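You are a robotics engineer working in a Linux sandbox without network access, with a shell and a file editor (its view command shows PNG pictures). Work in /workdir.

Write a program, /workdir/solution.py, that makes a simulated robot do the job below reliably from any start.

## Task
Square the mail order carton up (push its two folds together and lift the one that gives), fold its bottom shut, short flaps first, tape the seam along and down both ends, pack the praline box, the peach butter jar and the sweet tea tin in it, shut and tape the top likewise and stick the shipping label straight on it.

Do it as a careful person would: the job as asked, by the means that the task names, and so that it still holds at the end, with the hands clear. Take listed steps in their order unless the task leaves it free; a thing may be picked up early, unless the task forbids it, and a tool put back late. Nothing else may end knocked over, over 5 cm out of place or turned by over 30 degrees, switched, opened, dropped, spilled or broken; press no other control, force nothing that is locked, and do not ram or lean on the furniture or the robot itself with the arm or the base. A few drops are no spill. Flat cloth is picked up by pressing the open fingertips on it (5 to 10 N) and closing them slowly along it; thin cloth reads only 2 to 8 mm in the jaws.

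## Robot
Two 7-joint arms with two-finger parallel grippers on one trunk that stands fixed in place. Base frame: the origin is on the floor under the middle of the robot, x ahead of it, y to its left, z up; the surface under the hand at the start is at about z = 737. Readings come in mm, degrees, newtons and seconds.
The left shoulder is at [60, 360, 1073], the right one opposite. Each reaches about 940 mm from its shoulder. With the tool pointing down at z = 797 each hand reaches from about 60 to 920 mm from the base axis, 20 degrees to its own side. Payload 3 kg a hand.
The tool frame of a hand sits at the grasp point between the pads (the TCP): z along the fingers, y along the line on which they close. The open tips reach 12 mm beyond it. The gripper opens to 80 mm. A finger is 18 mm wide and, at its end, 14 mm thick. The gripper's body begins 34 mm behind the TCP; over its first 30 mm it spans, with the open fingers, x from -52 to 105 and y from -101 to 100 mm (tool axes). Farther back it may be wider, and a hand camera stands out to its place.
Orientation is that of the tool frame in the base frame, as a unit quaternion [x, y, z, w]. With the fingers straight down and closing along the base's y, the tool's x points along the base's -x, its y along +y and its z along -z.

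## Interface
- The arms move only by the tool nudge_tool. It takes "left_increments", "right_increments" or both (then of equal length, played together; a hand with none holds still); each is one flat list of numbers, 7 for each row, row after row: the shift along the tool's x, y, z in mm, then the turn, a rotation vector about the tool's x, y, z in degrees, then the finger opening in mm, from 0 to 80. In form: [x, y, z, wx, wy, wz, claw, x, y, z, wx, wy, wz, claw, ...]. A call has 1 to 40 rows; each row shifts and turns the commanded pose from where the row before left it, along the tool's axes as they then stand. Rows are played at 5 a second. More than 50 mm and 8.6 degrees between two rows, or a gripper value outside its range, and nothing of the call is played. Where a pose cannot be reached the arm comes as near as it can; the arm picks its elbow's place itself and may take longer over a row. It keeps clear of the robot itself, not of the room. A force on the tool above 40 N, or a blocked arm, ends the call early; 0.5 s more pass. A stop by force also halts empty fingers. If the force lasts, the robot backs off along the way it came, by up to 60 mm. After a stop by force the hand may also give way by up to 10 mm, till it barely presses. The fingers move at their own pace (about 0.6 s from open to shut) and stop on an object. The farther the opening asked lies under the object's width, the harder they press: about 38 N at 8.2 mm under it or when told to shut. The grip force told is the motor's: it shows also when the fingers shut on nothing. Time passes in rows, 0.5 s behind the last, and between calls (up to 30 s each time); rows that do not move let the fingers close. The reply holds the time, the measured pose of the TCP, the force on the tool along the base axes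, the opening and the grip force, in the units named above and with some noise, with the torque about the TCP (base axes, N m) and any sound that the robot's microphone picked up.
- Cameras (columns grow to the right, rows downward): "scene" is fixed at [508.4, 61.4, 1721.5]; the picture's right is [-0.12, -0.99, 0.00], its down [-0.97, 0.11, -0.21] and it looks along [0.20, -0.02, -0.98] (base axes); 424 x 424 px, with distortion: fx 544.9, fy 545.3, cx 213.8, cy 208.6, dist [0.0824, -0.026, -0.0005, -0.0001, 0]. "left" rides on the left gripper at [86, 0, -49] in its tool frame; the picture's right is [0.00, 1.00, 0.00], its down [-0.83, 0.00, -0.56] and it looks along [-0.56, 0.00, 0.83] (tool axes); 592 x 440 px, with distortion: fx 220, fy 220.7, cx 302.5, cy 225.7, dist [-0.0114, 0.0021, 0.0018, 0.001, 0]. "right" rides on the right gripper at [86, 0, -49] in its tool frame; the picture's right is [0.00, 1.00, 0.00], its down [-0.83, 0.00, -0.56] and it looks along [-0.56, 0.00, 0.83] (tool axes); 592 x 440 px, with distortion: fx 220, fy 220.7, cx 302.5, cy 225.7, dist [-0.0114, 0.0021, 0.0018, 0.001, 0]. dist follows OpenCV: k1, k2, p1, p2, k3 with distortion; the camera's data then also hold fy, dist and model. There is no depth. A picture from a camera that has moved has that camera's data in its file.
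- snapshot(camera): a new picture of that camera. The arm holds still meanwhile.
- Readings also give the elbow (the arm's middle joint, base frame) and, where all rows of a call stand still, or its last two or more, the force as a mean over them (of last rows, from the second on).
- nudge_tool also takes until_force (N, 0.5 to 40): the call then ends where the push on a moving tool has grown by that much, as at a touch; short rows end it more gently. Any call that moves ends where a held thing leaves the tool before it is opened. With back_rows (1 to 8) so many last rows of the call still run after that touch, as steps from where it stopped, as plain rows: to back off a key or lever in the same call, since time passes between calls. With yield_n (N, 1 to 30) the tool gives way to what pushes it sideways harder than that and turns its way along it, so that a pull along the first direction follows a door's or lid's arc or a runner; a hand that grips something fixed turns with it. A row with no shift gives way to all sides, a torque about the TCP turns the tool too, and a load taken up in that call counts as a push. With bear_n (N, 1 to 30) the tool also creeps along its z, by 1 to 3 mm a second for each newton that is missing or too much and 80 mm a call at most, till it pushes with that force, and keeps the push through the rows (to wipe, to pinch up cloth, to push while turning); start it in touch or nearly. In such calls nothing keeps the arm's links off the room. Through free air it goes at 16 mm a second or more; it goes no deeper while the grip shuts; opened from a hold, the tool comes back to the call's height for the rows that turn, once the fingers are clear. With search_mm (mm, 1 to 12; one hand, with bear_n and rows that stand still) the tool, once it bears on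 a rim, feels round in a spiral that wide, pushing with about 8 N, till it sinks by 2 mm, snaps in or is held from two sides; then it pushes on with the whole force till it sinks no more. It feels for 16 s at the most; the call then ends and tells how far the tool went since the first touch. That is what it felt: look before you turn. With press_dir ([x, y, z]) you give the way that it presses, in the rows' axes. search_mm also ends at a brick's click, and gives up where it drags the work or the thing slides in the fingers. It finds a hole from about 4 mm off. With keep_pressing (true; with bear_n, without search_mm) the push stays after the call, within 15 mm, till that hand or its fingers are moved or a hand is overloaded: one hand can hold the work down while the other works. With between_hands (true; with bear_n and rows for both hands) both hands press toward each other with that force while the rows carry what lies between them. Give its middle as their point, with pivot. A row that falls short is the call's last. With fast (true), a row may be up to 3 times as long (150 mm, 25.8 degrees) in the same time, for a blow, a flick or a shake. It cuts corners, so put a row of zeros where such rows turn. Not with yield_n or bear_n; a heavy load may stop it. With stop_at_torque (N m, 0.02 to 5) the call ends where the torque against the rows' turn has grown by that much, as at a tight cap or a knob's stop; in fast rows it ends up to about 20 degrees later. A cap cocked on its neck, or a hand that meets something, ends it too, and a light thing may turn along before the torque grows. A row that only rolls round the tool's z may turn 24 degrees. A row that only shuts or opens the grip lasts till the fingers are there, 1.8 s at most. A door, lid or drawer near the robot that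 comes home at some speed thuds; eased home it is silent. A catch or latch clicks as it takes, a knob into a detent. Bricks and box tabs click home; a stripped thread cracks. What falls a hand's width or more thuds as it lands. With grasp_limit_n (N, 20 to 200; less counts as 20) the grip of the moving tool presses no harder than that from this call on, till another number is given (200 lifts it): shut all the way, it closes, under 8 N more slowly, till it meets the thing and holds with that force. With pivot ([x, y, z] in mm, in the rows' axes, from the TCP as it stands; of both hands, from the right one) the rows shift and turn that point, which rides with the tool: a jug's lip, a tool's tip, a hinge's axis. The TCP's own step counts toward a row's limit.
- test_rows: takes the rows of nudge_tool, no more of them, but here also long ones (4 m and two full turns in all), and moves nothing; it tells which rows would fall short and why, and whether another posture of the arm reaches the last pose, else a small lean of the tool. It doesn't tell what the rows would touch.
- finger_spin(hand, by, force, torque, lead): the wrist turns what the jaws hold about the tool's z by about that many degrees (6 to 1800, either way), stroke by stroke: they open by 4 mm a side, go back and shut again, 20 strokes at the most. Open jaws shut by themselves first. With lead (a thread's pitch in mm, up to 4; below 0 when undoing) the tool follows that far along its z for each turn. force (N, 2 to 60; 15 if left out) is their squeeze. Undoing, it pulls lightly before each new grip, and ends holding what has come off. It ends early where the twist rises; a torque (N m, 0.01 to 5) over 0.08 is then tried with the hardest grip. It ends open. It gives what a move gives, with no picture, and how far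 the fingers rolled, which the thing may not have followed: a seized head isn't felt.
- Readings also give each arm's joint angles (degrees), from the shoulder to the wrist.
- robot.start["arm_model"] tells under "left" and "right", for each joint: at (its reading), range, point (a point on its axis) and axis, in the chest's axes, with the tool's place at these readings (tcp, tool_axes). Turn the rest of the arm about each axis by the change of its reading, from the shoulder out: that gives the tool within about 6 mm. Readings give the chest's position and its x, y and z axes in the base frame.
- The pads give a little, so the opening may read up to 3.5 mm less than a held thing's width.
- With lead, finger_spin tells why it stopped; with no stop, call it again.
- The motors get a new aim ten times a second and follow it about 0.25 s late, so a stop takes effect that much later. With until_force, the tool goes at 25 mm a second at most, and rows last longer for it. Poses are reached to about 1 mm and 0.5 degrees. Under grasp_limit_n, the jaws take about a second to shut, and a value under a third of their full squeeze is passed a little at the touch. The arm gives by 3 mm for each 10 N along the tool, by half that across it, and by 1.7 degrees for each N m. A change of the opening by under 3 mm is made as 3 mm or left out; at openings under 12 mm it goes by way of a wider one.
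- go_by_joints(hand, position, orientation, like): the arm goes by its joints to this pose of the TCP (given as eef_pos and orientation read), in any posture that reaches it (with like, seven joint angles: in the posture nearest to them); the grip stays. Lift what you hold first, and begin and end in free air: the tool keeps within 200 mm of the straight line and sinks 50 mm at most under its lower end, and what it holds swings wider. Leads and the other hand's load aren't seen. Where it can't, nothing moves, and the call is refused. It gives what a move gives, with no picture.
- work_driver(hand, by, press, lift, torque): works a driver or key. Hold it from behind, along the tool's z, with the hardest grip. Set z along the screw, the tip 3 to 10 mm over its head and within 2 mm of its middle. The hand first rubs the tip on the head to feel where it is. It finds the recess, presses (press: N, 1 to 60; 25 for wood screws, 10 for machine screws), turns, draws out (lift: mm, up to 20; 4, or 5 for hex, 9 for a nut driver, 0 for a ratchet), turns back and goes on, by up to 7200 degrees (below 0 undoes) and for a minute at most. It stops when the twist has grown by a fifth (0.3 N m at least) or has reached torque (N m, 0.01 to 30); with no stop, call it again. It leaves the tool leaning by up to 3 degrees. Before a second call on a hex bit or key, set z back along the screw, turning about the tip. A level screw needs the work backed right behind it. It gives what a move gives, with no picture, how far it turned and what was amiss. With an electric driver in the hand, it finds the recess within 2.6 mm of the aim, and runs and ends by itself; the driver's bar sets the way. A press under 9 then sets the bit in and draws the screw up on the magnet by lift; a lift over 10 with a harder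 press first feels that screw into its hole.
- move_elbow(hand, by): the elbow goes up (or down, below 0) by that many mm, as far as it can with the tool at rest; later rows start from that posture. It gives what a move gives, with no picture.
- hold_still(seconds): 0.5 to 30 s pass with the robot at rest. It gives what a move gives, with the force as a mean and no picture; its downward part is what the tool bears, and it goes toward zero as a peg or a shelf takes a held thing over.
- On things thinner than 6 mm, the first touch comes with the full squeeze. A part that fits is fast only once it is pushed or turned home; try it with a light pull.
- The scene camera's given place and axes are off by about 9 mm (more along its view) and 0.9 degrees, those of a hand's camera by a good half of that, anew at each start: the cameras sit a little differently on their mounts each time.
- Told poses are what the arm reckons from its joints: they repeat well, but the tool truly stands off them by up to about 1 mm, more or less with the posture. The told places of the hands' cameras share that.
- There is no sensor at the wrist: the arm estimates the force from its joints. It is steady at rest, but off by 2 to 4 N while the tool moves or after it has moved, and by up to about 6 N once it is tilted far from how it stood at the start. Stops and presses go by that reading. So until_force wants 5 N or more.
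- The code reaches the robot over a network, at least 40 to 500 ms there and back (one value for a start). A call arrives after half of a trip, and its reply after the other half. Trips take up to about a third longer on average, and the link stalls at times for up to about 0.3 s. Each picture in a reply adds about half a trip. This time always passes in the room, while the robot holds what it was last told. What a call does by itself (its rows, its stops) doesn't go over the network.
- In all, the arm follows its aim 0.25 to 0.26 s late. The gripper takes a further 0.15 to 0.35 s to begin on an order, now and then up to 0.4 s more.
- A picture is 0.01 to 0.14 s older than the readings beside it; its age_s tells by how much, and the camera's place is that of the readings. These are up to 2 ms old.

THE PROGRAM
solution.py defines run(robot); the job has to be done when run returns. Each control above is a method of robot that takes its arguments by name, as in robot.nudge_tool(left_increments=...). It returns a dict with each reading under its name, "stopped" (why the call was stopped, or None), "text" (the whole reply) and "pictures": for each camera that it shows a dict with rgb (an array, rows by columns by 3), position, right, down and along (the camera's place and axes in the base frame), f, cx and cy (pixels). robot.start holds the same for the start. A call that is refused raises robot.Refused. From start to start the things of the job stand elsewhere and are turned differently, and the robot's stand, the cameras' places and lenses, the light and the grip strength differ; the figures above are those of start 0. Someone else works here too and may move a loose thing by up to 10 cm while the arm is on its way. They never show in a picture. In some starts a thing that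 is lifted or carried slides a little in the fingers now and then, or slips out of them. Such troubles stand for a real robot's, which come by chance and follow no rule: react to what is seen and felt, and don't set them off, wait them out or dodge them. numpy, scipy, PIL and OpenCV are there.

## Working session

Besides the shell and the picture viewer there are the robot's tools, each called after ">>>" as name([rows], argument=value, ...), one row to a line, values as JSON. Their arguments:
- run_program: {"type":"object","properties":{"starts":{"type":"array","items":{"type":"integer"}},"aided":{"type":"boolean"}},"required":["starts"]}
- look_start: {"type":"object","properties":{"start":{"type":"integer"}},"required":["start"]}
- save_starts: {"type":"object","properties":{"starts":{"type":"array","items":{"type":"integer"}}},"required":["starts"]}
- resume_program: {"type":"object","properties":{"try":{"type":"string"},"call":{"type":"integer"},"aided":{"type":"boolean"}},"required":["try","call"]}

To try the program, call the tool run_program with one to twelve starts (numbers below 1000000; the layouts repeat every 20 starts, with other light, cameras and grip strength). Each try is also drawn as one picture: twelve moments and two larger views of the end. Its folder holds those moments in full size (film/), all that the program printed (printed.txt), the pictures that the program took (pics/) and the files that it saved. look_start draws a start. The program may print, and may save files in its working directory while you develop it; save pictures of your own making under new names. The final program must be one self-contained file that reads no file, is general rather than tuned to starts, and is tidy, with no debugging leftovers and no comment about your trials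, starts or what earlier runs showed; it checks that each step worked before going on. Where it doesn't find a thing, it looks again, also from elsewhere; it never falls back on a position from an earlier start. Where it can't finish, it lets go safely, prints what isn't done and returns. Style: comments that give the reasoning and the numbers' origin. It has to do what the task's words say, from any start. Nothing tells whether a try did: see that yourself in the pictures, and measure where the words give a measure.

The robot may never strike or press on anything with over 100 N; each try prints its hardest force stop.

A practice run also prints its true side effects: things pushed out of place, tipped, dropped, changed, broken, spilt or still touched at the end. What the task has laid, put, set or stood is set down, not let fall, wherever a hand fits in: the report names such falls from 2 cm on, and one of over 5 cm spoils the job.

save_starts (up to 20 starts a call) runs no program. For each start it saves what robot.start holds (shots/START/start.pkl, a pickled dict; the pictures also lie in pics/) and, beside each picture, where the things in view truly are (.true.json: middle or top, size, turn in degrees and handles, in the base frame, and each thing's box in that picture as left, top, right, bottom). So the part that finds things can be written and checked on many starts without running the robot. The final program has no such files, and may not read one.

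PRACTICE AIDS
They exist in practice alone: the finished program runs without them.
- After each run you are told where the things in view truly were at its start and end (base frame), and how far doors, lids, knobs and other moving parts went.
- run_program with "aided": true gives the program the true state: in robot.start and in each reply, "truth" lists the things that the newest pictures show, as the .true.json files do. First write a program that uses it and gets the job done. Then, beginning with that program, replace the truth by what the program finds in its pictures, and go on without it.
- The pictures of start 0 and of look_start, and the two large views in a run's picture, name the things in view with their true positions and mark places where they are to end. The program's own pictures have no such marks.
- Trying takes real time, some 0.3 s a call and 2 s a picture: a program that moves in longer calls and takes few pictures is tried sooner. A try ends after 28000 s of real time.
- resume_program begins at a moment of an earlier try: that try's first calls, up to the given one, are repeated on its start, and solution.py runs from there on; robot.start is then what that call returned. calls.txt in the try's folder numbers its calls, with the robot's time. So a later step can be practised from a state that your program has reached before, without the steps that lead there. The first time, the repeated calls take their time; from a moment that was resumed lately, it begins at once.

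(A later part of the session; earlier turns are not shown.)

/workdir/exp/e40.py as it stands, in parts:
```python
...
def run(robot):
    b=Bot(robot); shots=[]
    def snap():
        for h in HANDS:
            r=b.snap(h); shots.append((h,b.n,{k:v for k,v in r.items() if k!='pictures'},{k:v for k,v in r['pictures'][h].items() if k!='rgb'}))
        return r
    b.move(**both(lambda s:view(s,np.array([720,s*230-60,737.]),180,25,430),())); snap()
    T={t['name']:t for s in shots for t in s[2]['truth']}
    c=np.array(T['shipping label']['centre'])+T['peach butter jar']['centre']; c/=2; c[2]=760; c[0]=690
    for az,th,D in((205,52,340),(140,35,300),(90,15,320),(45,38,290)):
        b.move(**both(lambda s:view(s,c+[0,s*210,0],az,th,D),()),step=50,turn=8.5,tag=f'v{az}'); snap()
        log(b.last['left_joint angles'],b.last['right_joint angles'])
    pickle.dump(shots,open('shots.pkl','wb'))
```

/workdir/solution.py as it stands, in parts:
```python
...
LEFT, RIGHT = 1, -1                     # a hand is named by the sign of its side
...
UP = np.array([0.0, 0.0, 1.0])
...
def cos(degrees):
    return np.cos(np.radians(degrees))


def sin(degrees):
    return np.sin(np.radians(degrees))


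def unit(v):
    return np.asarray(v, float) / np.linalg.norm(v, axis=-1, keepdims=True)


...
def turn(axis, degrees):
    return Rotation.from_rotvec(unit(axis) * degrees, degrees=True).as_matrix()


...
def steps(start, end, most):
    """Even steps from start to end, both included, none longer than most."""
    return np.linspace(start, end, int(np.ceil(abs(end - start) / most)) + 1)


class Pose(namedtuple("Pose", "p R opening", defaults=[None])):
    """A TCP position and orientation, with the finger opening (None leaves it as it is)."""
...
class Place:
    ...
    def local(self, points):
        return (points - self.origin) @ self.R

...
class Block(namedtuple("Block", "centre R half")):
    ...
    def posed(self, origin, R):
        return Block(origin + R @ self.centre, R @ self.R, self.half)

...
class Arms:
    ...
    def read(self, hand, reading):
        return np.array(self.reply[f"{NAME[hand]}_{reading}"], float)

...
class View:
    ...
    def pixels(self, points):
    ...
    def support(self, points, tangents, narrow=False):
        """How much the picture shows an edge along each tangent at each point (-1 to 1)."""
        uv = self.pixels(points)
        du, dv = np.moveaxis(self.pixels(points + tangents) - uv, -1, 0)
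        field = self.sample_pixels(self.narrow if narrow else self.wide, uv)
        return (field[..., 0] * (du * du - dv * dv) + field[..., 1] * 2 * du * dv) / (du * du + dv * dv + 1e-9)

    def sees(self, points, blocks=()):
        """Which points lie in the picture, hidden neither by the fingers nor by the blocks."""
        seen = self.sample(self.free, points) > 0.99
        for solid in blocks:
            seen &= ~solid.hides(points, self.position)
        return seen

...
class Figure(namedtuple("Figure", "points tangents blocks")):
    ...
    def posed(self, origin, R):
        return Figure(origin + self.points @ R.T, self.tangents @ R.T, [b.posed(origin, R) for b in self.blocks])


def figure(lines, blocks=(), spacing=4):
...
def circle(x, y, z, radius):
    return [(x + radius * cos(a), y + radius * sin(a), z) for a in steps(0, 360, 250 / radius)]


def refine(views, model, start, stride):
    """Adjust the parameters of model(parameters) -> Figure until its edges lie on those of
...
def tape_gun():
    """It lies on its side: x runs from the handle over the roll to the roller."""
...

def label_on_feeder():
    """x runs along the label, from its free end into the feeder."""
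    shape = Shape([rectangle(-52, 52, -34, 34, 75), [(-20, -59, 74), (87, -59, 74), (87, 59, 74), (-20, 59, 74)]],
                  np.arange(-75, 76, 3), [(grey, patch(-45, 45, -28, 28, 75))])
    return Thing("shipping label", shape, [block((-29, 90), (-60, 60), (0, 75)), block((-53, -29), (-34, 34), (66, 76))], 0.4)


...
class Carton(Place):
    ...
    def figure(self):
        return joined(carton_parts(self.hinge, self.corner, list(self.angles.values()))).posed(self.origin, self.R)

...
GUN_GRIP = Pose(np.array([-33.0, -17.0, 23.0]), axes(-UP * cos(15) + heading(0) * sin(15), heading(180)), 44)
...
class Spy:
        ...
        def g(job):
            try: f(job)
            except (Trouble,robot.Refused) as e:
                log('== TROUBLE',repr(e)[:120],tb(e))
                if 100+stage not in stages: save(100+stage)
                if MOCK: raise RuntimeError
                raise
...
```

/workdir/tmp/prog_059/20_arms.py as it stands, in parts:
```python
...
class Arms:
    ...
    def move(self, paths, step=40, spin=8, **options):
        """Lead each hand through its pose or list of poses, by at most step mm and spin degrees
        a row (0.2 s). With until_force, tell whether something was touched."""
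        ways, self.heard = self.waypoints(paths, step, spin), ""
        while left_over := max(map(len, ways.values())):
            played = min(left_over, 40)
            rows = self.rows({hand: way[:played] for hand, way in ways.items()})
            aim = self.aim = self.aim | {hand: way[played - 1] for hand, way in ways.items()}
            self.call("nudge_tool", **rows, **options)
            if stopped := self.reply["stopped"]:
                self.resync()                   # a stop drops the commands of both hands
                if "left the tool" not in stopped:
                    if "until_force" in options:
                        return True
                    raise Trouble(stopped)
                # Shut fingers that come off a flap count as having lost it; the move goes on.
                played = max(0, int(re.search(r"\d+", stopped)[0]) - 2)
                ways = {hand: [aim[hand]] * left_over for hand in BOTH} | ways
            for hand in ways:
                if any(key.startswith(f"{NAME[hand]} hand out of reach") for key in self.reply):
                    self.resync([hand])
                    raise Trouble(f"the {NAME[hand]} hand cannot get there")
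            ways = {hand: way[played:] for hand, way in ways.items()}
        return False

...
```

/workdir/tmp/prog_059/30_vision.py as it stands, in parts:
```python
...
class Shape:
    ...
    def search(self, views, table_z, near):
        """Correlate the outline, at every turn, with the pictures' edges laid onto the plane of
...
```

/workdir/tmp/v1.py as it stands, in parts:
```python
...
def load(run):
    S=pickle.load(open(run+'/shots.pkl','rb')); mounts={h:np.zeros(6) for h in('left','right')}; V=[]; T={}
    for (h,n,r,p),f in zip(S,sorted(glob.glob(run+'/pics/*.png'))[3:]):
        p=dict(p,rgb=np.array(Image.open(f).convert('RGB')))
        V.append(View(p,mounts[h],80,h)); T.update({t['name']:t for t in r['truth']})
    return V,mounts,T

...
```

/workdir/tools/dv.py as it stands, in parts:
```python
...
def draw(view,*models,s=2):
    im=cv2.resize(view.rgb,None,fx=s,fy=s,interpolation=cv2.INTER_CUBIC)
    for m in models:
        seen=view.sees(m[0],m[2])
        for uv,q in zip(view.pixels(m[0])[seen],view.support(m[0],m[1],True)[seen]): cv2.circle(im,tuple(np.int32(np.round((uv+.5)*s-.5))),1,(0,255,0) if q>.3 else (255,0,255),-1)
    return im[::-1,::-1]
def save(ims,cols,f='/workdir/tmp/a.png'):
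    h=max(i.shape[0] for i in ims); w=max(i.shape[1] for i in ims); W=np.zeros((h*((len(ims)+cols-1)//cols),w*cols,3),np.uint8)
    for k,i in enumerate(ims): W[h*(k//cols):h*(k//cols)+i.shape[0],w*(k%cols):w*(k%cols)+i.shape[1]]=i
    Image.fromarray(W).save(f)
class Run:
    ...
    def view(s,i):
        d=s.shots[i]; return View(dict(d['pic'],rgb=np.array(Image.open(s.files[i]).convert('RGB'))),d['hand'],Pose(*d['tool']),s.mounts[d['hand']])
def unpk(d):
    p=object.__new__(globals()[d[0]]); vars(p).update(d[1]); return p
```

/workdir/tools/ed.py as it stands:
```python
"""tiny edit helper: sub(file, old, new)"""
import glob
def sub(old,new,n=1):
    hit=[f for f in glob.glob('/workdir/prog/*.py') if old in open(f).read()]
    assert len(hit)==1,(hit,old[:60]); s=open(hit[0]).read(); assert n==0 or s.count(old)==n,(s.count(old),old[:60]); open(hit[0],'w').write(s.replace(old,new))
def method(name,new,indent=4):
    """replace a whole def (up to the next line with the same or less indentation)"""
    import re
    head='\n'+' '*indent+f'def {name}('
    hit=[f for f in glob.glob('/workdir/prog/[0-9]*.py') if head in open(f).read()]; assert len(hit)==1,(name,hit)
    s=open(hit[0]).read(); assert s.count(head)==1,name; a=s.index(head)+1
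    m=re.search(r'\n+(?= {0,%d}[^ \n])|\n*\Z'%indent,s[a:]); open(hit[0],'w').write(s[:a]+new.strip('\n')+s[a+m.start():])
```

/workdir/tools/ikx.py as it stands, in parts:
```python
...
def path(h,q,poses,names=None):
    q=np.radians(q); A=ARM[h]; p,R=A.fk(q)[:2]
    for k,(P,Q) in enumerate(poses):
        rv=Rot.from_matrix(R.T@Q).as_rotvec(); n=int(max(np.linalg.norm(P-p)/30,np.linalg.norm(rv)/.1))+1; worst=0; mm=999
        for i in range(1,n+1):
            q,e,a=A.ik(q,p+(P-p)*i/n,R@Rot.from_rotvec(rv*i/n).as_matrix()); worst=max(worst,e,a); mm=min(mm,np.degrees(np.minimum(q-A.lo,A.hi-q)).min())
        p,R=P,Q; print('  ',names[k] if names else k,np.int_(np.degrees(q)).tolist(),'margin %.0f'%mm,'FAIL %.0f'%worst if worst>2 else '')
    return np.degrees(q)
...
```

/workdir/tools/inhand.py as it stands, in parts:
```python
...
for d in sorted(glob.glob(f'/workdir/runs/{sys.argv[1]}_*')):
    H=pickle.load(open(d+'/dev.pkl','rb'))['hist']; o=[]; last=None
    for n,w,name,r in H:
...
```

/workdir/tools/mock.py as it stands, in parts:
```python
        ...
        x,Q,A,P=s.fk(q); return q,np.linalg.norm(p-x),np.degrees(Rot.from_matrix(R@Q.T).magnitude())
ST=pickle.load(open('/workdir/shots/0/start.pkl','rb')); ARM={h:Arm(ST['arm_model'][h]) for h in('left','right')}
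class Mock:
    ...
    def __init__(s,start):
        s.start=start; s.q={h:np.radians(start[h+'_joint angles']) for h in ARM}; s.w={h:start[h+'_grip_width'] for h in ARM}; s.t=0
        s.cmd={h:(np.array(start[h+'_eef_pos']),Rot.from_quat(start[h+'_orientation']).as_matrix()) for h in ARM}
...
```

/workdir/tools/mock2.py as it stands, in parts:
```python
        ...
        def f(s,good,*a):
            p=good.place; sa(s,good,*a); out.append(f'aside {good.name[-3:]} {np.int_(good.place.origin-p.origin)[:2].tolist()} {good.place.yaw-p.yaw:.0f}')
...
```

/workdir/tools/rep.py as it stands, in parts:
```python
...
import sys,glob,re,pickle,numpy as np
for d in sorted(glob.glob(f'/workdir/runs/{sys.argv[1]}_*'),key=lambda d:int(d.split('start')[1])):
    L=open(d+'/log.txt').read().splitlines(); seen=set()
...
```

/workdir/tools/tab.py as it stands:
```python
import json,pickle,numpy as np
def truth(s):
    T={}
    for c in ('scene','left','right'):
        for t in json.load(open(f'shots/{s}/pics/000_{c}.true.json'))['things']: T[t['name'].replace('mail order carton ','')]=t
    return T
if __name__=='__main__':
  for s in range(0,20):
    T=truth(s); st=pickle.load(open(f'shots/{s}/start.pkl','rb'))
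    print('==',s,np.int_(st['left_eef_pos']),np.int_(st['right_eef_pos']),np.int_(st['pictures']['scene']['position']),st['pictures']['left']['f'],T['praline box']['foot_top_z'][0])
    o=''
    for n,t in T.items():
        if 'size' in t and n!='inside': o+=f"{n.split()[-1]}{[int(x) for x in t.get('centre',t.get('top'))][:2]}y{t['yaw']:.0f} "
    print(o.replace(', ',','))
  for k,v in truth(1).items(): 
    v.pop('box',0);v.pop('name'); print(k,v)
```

```bash
cd /workdir && export OMP_NUM_THREADS=1 && sed -n 1,32p tools/mock.py | cut -c1-240; cat > tools/joints.py <<'E'
"""joints.py RUN [margin]: steps at which joints come near their limits"""
import sys,glob,pickle,numpy as np,collections
st=pickle.load(open('/workdir/shots/0/start.pkl','rb')); D=collections.defaultdict(list); M=float(sys.argv[2]) if len(sys.argv)>2 else 18
for d in glob.glob(f'/workdir/runs/{sys.argv[1]}_*'):
    last={}
    for n,w,name,r in pickle.load(open(d+'/dev.pkl','rb'))['hist']:
        if 'left_joint angles' not in r: continue
        for h in('left','right'):
            q=np.array(r[h+'_joint angles']); lim=np.array([j['range'] for j in st['arm_model'][h]['joints']]); m=np.minimum(q-lim[:,0],lim[:,1]-q)
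            if h not in last or abs(last[h]-q).max()>1: D[w.split(':')[0],h].append((m.min(),m.argmin()+1,d.split('start')[1],w,np.int_(q).tolist()))
            last[h]=q
        if any('out of reach' in k for k in r): break
for k,v in D.items():
    b=min(v)
    if b[0]<M: print(b[3],k[1][0],f'q{b[1]} {b[0]:.0f}',b[2],str(b[4]).replace(' ',''),len({x[2] for x in v if x[0]<M}),'of',len({x[2] for x in v}))
E
python tools/joints.py '05[79]'; python -c "
import pickle; st=pickle.load(open('shots/0/start.pkl','rb')); print([j['range'] for j in st['arm_model']['left']['joints']],[j['range'] for j in st['arm_model']['right']['joints']][-1], list(st['arm_model']['left']))"
```

```text
"""kinematic stand-in: checks reach only"""
import sys,pickle,json,os,numpy as np
from scipy.spatial.transform import Rotation as Rot
sys.path.insert(0,'/workdir/tools')
def rodr(a,t):
    K=np.array([[0,-a[2],a[1]],[a[2],0,-a[0]],[-a[1],a[0],0]]); return np.eye(3)+np.sin(t)*K+(1-np.cos(t))*K@K
class Arm:
    def __init__(s,m):
        s.at=np.radians(m['at']); s.ax=np.array(m['axis']); s.ax/=np.linalg.norm(s.ax,axis=1)[:,None]; s.pt=np.array(m['point'])+[0,0,1073.]
        s.lo,s.hi=np.radians(m['range']).T; s.tcp=np.array(m['tcp'])+[0,0,1073.]; s.R=Rot.from_matrix(np.array(m['tool_axes']).T).as_matrix()
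    def fk(s,q):
        R=np.eye(3); t=np.zeros(3); A=[];P=[]
        for i in range(7):
            A.append(R@s.ax[i]); P.append(R@s.pt[i]+t); Q=rodr(s.ax[i],q[i]-s.at[i]); t=t+R@(s.pt[i]-Q@s.pt[i]); R=R@Q
        return R@s.tcp+t,R@s.R,np.array(A),np.array(P)
    def ik(s,q,p,R,it=25,null=.04):
        q=q.copy()
        for k in range(it):
            x,Q,A,P=s.fk(q); e=np.r_[(p-x)/300,Rot.from_matrix(R@Q.T).as_rotvec()]
            if k>2 and np.linalg.norm(e)<1e-4: break
            J=np.vstack([np.cross(A,x-P).T/300,A.T])
            m=np.minimum(q-s.lo,s.hi-q); w=np.clip(m/.25,.01,1); Jp=(w[:,None]*J.T)@np.linalg.inv((J*w)@J.T+1e-4*np.eye(6))
            dq=Jp@e
            if k<2:
                g=np.exp(-(q-s.lo)/.3)-np.exp(-(s.hi-q)/.3); g[2]-=.15*q[2]; dq+=null*(np.eye(7)-np.linalg.pinv(J)@J)@g*4
            dq*=min(1,.3/abs(dq).max()) if abs(dq).max()>0 else 1
            q=np.clip(q+dq,s.lo,s.hi); q[3]=max(q[3],np.radians(27))
        x,Q,A,P=s.fk(q); return q,np.linalg.norm(p-x),np.degrees(Rot.from_matrix(R@Q.T).magnitude())
ST=pickle.load(open('/workdir/shots/0/start.pkl','rb')); ARM={h:Arm(ST['arm_model'][h]) for h in('left','right')}
class Mock:
    class Refused(Exception): pass
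    def __init__(s,start):Traceback (most recent call last):
  File "/workdir/tools/joints.py", line 9, in <module>
    q=np.array(r[h+'_joint angles']); lim=np.array([j['range'] for j in st['arm_model'][h]['joints']]); m=np.minimum(q-lim[:,0],lim[:,1]-q)
                                                                        ~~~~~~~~~~~~~~~~~~^^^^^^^^^^
KeyError: 'joints'
Traceback (most recent call last):
  File "<string>", line 2, in <module>
    import pickle; st=pickle.load(open('shots/0/start.pkl','rb')); print([j['range'] for j in st['arm_model']['left']['joints']],[j['range'] for j in st['arm_model']['right']['joints']][-1], list(st['arm_model']['left']))
                                                                                              ~~~~~~~~~~~~~~~~~~~~~~~^^^^^^^^^^
KeyError: 'joints'
```

```bash
cd /workdir && export OMP_NUM_THREADS=1 && sed -i "s/lim=np.array(\[j\['range'\] for j in st\['arm_model'\]\[h\]\['joints'\]\])/lim=np.array(st['arm_model'][h]['range'])/" tools/joints.py && python tools/joints.py '05[79]'; python -c "
import pickle; st=pickle.load(open('shots/0/start.pkl','rb')); print(st['arm_model']['left']['range'],st['arm_model']['right']['range'][-1])"
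```

```text
take:994 r q7 10 66 [4,23,-14,136,14,22,-199] 3 of 20
set_aside:1177 r q7 7 94 [-35,14,14,125,-4,41,-202] 7 of 20
put_down:1083 r q7 10 94 [-33,23,11,125,-8,31,-199] 6 of 20
take:994 l q7 2 78 [-2,78,42,49,-33,38,-207] 2 of 19
see_tube:912 l q4 17 67 [14,-25,6,156,13,37,-35] 1 of 20
see_tube:912 r q4 15 66 [20,-27,0,159,9,35,-31] 3 of 20
square_carton:1242 l q1 0 87 [163,-65,-128,144,-163,107,-114] 6 of 20
stand_carton_up:1268 l q5 10 83 [-1,41,45,134,-154,91,59] 9 of 19
crease_short_flap:1218 r q7 14 71 [14,18,18,104,21,47,105] 2 of 17
fold_long_bottom_flaps:1343 l q5 10 83 [6,19,28,138,-153,72,-20] 2 of 9
fold_long_bottom_flaps:1350 r q7 8 94 [19,28,11,93,-6,59,111] 7 of 9
lay_tape:1539 r q4 4 89 [19,-4,15,170,138,78,-73] 14 of 19
pack_good:1612 l q7 1 83 [53,60,-76,99,82,75,118] 1 of 16
fold_bottom:1258 l q7 12 67 [22,20,3,104,-1,54,107] 4 of 10
fold_bottom:1248 r q7 7 71 [17,24,11,91,14,56,112] 8 of 10
stick_label:1518 l q6 1 61 [64,50,-51,124,-10,-31,-39] 5 of 9
fold_near_top_flap:1418 r q3 -0 97 [-141,-28,164,104,-154,-32,99] 1 of 6
peel_label:1647 l q6 -0 95 [47,41,-36,126,2,-33,-61] 4 of 5
[[-164.0, 164.0], [-99.0, 99.0], [-164.0, 164.0], [6.0, 174.0], [-164.0, 164.0], [-33.0, 179.0], [-209.0, 119.0]] [-209.0, 119.0]
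```

```bash
cd /workdir && export OMP_NUM_THREADS=1 && cat > tools/qs.py <<'E'
"""qs.py RUNGLOB hand regex [n]: joint angles at calls"""
import sys,glob,pickle,re,numpy as np
h={'l':'left','r':'right'}[sys.argv[2]]
for d in sorted(glob.glob(f'/workdir/runs/{sys.argv[1]}')):
    o=[];last=None
    for n,w,name,r in pickle.load(open(d+'/dev.pkl','rb'))['hist']:
        if 'left_joint angles' in r and re.search(sys.argv[3],w):
            q=np.array(r[h+'_joint angles'])
            if last is None or abs(q-last).max()>8: o.append(w.split(':')[1]+str(np.int_(q).tolist()).replace(' ','')); last=q
    if o: print(d.split('start')[1],*o[:int(sys.argv[4]) if len(sys.argv)>4 else 9])
E
python tools/qs.py '059_*' l 'square_carton:1242|stand_carton_up:12(68|72)' 3; python tools/qs.py '059_*' r 'fold_near_top' 3;  python tools/qs.py '059_start[89][459]' l '_label' 7; python tools/qs.py '059_start89' r 'lay_tape' 12; python - <<'E'
import sys; sys.path.insert(0,'/workdir/tools')
from dv import *
H=Run('059_start87').hist
for h in H[62:70]:
    if 'left_joint angles' in h[3]: print(h[:3],np.int_(h[3]['left_joint angles']),np.int_(h[3]['left_eef_pos']))
for d in glob.glob('/workdir/runs/05[0-9]_*'):
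    try: H=pickle.load(open(d+'/dev.pkl','rb'))['hist']
    except Exception: continue
    x=[h[3]['text'] for h in H if h[2]=='test_rows' and any('short' in k for k in h[3])]
    if x: print(x[0][:600]); break
E
```

```text
83 1242[24,55,22,126,-149,99,-105] 1268[-1,41,45,134,-154,91,59] 1272[-22,55,75,79,-53,83,44]
84 1242[44,54,17,119,-121,98,-103] 1268[17,39,41,129,-130,99,60] 1272[-26,39,69,94,-38,73,55]
87 1242[163,-65,-128,144,-163,107,-114]
88 1242[48,51,10,124,-129,93,-98] 1268[19,33,34,134,-137,90,64] 1272[-12,32,52,90,-27,70,41]
89 1242[52,54,11,119,-121,94,-100] 1268[29,36,30,129,-127,94,65] 1272[-11,28,50,95,-23,66,46]
92 1242[57,56,2,111,-117,87,-101] 1268[36,37,19,121,-125,86,64] 1272[1,31,35,85,-19,68,43]
94 1242[34,54,20,123,-140,97,-105] 1268[1,46,49,132,-150,96,54] 1272[-20,64,86,79,-64,91,53]
95 1242[35,54,14,118,-139,91,-104] 1268[1,45,45,126,-149,90,54] 1272[-15,61,77,67,-58,90,46]
96 1242[44,53,8,115,-136,86,-103] 1268[12,41,38,122,-146,86,57] 1272[-3,56,64,60,-49,87,41]
97 1242[53,52,7,121,-127,91,-98] 1268[26,33,29,132,-135,89,66] 1272[-5,32,46,88,-24,69,39]
84 1416[20,14,28,153,36,-14,-88] 1418[32,21,0,123,26,27,-85] 1422[35,4,-2,131,17,27,-77]
88 1416[0,17,32,141,-100,7,38] 1418[-25,34,54,124,-36,27,-34] 1422[-45,17,77,132,-25,26,-37]
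89 1416[17,15,13,140,-123,0,60] 1418[-21,28,47,130,-22,21,-48] 1422[-49,6,81,139,1,21,-62]
94 1416[-9,21,40,140,-98,12,37] 1418[-28,38,55,122,-43,29,-27] 1422[-44,23,75,130,-36,29,-28]
95 1416[36,20,-6,138,-52,-5,-5] 1418[-7,36,37,109,-18,30,-49] 1422[-13,19,44,118,-13,29,-50]
97 1416[-107,-14,145,157,-17,-15,-28] 1418[-141,-28,164,104,-154,-32,99]
84 1634[15,13,-9,125,17,27,-38] 1643[75,68,-63,131,-13,-29,-6] 1647[87,58,-71,142,-15,-26,-10] 1681[81,32,-48,113,-20,15,-22] 1686[85,42,-48,118,-20,6,-13] 1689[41,44,-10,81,9,55,-57] 1690[46,34,-10,99,8,46,-53]
89 1634[26,26,-9,107,15,31,-24] 1643[69,52,-48,97,-32,31,14] 1634[31,27,-15,107,19,32,-27] 1643[72,56,-52,97,-21,28,7] 1634[25,26,-9,107,14,31,-23] 1643[68,52,-47,96,-32,32,14] 1634[35,27,-19,107,22,33,-28]
94 1634[17,32,-11,97,19,37,-34] 1643[-29,61,38,105,-23,-21,-118] 1644[-24,64,37,97,-22,-17,-117] 1647[-40,50,45,120,-20,-21,-120] 1681[93,49,-58,107,44,15,-79] 1686[90,52,-47,111,50,3,-81] 1689[61,60,-42,66,39,66,-77]
95 1634[-6,29,14,102,0,35,-24] 1643[45,58,-39,112,-4,-33,-46] 1644[39,60,-37,102,-7,-28,-46] 1647[47,41,-36,126,2,-33,-61] 1681[75,43,-46,102,13,13,-57] 1686[75,49,-42,108,14,2,-53] 1689[42,63,-22,50,21,69,-68]
89 1519[11,36,1,77,80,71,65] 1521[12,39,0,83,84,70,56] 1523[12,29,1,92,85,68,51] 1524[11,36,0,79,80,73,70] 1538[12,5,5,124,88,67,56] 1539[19,-4,15,170,138,78,-73] 1541[17,7,13,165,135,82,-79] 1545[17,-10,12,160,123,63,-24] 1545[16,-10,11,155,116,61,-8] 1549[20,-33,12,158,110,54,13] 1550[2,-31,-20,154,68,82,16] 1519[3,39,12,82,77,66,58]
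(63, 'check_room:1109', 'hold_still') [-11   3  14 113  -6  74 -25] [ 587  355 1064]
(66, 'see_tube:968', 'nudge_tool') [  5 -22  22 151  20  37 -32] [ 450  154 1025]
(67, 'see_tube:968', 'hold_still') [  5 -22  21 151  20  37 -32] [ 450  154 1025]
(70, 'square_carton:1242', 'nudge_tool') [ 163  -65 -128  144 -163  107 -114] [469  60 781]
left hand would fall short: row 4 (row 4: joint 2, 7 at its end (1 is at the shoulder); short by 128.0 mm and 16.0 degrees; another posture of the arm reaches the last pose)
```

```bash
cd /workdir && export OMP_NUM_THREADS=1 && grep -n "def go_by" -A6 tools/mock.py tools/mock2.py | cut -c1-260; python tools/qs.py '059_start83' l 'take|pack_good' 30 | tr ' ' '\n' | tail -5 | tr '\n' ' '; echo; grep -E "open_carton:12(1[6-9])" runs/059_start88/log.txt | cut -c1-100; sed -n 1585p runs/059_start88/solution.py; grep -E "FIT (tin|Carton)" runs/059_start88/log.txt | awk 'NR>0' | grep -B1 -A0 "FIT Carton" | grep -A1 tin | sed -n 4,5p | cut -c1-90; cat > tmp/t5.py <<'E'
import sys; sys.path.insert(0,'/workdir/tools')
from dv import *
gun=tape_gun(); ims=[]
for name,gx in (('057_start60',None),('057_start61',None),('057_start78',None),('057_start67',None)):
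    R=Run(name); W={n:w for n,w,*_ in R.hist}; src=open(R.dir+'/solution.py').read(); exec([l for l in src.splitlines() if l.startswith('GUN_GRIP')][0])
    for i in [i for i,d in enumerate(R.shots) if W.get(d['call'],'').startswith('lay_tape') and d['hand']==RIGHT]:
        v=R.view(i); tool=v.tool; held=gun.shape.whole.posed(-GUN_GRIP.p@GUN_GRIP.R,GUN_GRIP.R.T)
        def m(x): return held.posed(tool.p+tool.R@[x[0],0,x[1]],tool.R@turn([0,1,0],x[2]))
        t=time.time(); F=sorted((refine([v],m,[a,b,0],[3,3,2]) for a,b in((0,0),(4,10),(7,20))),key=lambda f:-f[1])
        p,tn,_=m([0,0,0]); s=v.sees(p)
        print(name,i,[(x,round(float(s),2)) for x,s in F],[round(float(v.support(*m([d*.3,d,0])[:2])[s].mean()),2) for d in(-6,-3,0,3,6,10,18)])
        if len(ims)<2: ims.append(draw(v,m(F[0][0]),s=1))
save(ims,2)
E
python tmp/t5.py | sed 's/array//g'
```

```text
tools/mock.py:53:    def go_by_joints(s,hand,position,orientation,like=None):
tools/mock.py-54-        p=np.array(position); R=Rot.from_quat(orientation).as_matrix()
tools/mock.py-55-        s.q[hand],e,a=ARM[hand].ik(np.radians(like) if like else s.q[hand],p,R,200); s.cmd[hand]=(p,R)
tools/mock.py-56-        return s.reply(**({'MOCK short':e} if e>2 or a>1 else {}))
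tools/mock.py-57-    def snapshot(s,camera): return s.reply()
tools/mock.py-58-    def hold_still(s,seconds): return s.reply()
tools/mock.py-59-    def move_elbow(s,hand,by):
1059[23,30,4,106,-66,14,-99] 1059[-5,27,-1,86,26,71,72] 1061[-5,36,0,92,29,58,65] 1061[-6,45,1,91,31,51,61] 1612[53,60,-76,99,82,75,118] 
#67 open_carton:1216 nu t107 l[0,0,0]F[-1,1,-2]w25 r[0,0,-1]F[-1,0,1]w25 w2 b[0 -0 0 0] t[0 -0 ? 0] 
#68 open_carton:1217 nu t109 l[3,11,1]F[-2,26,4]w25 r[1,-11,-1]F[-3,-26,1]w25 w2 b[0 -0 0 0] t[0 -0 
#69 open_carton:1219 nu t112 l[2,4,0]F[-1,0,0]w25 r[-1,-53,-67]F[1,-1,0]w25 w2 b[-0 -0 0 -0] t[-0 -0
== TROUBLE Trouble('stopped in row 16 (right hand): the force on the tool passed its limit at 40 N (
#113 open_carton:1216 nu t189 l[0,1,1]F[-2,1,0]w23 r[-1,1,0]F[0,-1,0]w25 w2 b[-0 -0 0 -0] t[-0 -0 0 
#114 open_carton:1217 nu t191 l[3,12,1]F[1,25,2]w23 r[-1,-10,0]F[-2,-26,0]w25 w2 b[-0 -0 0 -0] t[-0 
#115 open_carton:1219 nu t197 l[1,4,0]F[1,8,-3]w23 r[0,-2,3]F[-2,-9,6]w25 w54 b[-0 -0 0 -0] t[-0 -0 
        hold([(32, 164, 90), (-35, 146, 90)], 6, 10)
  FIT tin [52, 53] [688.8, 203.9, 748.4] 66.1 s0.58 err[-2.0, -0.0] -1.1 tilt0 0.1s
  FIT Carton [54, 55] [632.6, -22.9, 748.2] -4.6 s0.43 c91 [96, 98, 75, 73] err[1.8, -1.0]
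057_start60 40 [(([0.8, 7.2, 2. ]), 0.42), (([ 0. ,  0. , -0.1]), 0.19), (([ 1.1, 25.9, -0.1]), 0.1)] [0.0, -0.04, 0.3, 0.06, 0.1, 0.03, 0.0]
057_start60 78 [(([2.2, 6.6, 1.8]), 0.48), (([-0.1,  1.6, -0.1]), 0.11), (([ 1.7, 25.3, -0.8]), 0.1)] [0.0, -0.01, 0.16, -0.05, 0.1, 0.05, 0.01]
057_start61 40 [(([9.2, 8.6, 1. ]), 0.47), (([-0.9,  2.6, -0.2]), 0.38), (([ 5.5, 25.8,  3.1]), 0.06)] [0.0, 0.08, 0.35, 0.32, 0.02, 0.49, -0.03]
057_start61 81 [(([ 8.9,  6.9, -0.3]), 0.42), (([ 0.9,  2.3, -0.2]), 0.42), (([16.4, 23.1, -8.7]), 0.13)] [0.0, 0.08, 0.38, 0.41, 0.07, 0.52, 0.01]
057_start78 48 [(([0.8, 2.4, 1.7]), 0.25), (([-5.5, 29. ,  0. ]), 0.09), (([ 3.3, 10.9,  1.1]), 0.03)] [0.0, -0.01, -0.02, 0.07, 0.49, -0.01, -0.01]
057_start67 49 [(([ 6.7, 23.8, -3.9]), 0.15), (([0. , 1.2, 1.9]), 0.15), (([ 5. , 10. ,  2.2]), 0.05)] [-0.01, -0.08, 0.08, 0.16, -0.02, 0.0, 0.02]
```

View /workdir/tmp/a.png

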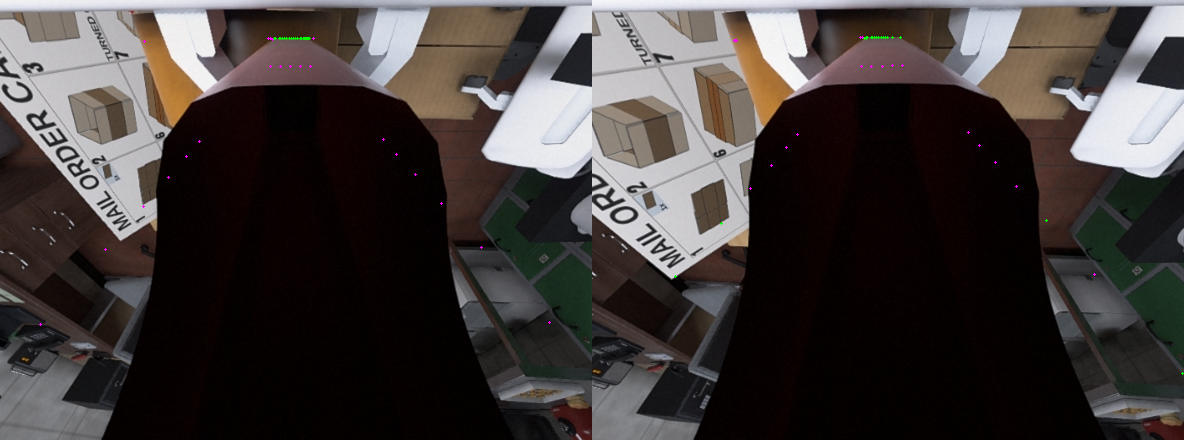

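```bash
cd /workdir && export OMP_NUM_THREADS=1 && cat > tmp/t6.py <<'E'
import sys; sys.path.insert(0,'/workdir/tools')
from dv import *
ims=[]
for name in ('057_start60','057_start61','057_start78'):
    R=Run(name); W={n:w for n,w,*_ in R.hist}; src=open(R.dir+'/solution.py').read(); exec([l for l in src.splitlines() if l.startswith('GUN_GRIP')][0])
    i=[i for i,d in enumerate(R.shots) if W.get(d['call'],'').startswith('lay_tape') and d['hand']==LEFT][0]
    v=R.view(i); tool=R.view(i+1).tool; G=tool.R@GUN_GRIP.R.T; o=tool.p-G@GUN_GRIP.p
    f=figure([circle(142.3,-50.8,z,12) for z in(5,53)]+[circle(37.3,9.1,z,53.8) for z in(5,53)],spacing=8).posed(o,G)
    im=draw(v,f,s=2); u,w=v.pixels(o+G@[120,-50,29]); u=int(1184-2*u); w=int(880-2*w); ims.append(im[max(0,w-230):w+150,u-200:u+200])
save(ims,3)
E
python tmp/t6.py
```

```text
(no output)
```

View /workdir/tmp/a.png

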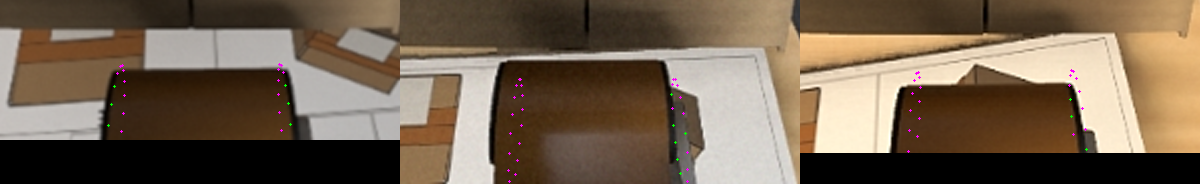

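```bash
cd /workdir && export OMP_NUM_THREADS=1 && cat > tmp/p.py <<'E'
import sys; sys.path.insert(0,'/workdir/tools')
from ed import *
sub('''def label_on_feeder():''','''def roller_offset(view, middle, across):
    """How far the gun's roller (24 mm thick, 52 mm wide) shows aside of and above this point,
    and the support of that fit. Its outline is its two rims and its lower side."""
    ray = unit(middle - view.position)
    below = unit(np.cross(across, ray))
    arc = [12 * (below * cos(a) - ray * sin(a)) for a in steps(5, 110, 7)]
    points, tangents, _ = figure([[p + 26 * across for p in arc[::-1]] + [p - 26 * across for p in arc]], spacing=3)
    offsets = np.array(list(itertools.product(steps(-12, 30, 0.5), steps(-24, 12, 0.5))))
    support = view.support(middle + (offsets @ [across, UP])[:, None] + points, tangents, narrow=True).mean(1)
    return offsets[support.argmax()], support.max()


def label_on_feeder():''')
E
python tmp/p.py; cat > tmp/t6.py <<'E'
import sys; sys.path.insert(0,'/workdir/tools')
from dv import *
for d in sorted(glob.glob('/workdir/runs/057_*')):
    R=Run(d.split('/')[-1]); W={n:w for n,w,*_ in R.hist}; src=open(R.dir+'/solution.py').read(); exec([l for l in src.splitlines() if l.startswith('GUN_GRIP')][0]); out=[]
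    f=[f for f in R.fits if f['kind']=='gun'][2]; g=unpk(f['got']); c=g.local(np.array(R.shots[f['views'][0]]['truth']['red tape gun']['centre']))
    for i in [i for i,d in enumerate(R.shots) if W.get(d['call'],'').startswith('lay_tape') and d['hand']==LEFT]:
        v=R.view(i); tool=Pose(*R.shots[i+1]['tool']); G=tool.R@GUN_GRIP.R.T; o=tool.p-G@GUN_GRIP.p
        x,s=roller_offset(v,o+G@[142.3,-50.8,29],-G[:,2]); T=R.shots[i+1]['truth'].get('red tape gun')
        out.append(f"{x} s{s:.2f} true {-((np.array(T['centre'])-o)@G-c)[[2,0]] if T else None}")
    print(d[-2:],*out,sep=' | ')
E
python tmp/t6.py
```

```text
60 | [0.  1.5] s0.70 true [-0.2 -0.1] | [-1.5  2.5] s0.71 true [-0.4  0.3]
61 | [-4.5 -5.5] s0.78 true [-1.9 -5.1] | [-4.5 -3. ] s0.70 true [-2.2 -3.3]
62 | [1.5 0.5] s0.63 true [ 0.6 -0.2] | [30.  4.] s0.24 true [-3.5 -0.4]
66 | [-1. -1.] s0.63 true [ 0.1 -0.3] | [-5.5  0.5] s0.63 true [-1.3  1. ]
67 | [-0.5  1. ] s0.47 true [ 0.4 -1.4]
70 | [-0.5  1.5] s0.61 true [1.2 1.1]
71 | [1.  1.5] s0.65 true [0.9 1.1] | [1.5 1. ] s0.68 true [ 0.7 -0. ]
73 | [0.5 1. ] s0.64 true [ 1.  -0.5]
78 | [-2.5  4. ] s0.68 true [-1.1  1.3]
79 | [-3.5 -2. ] s0.54 true [-0.7  0.3]
```

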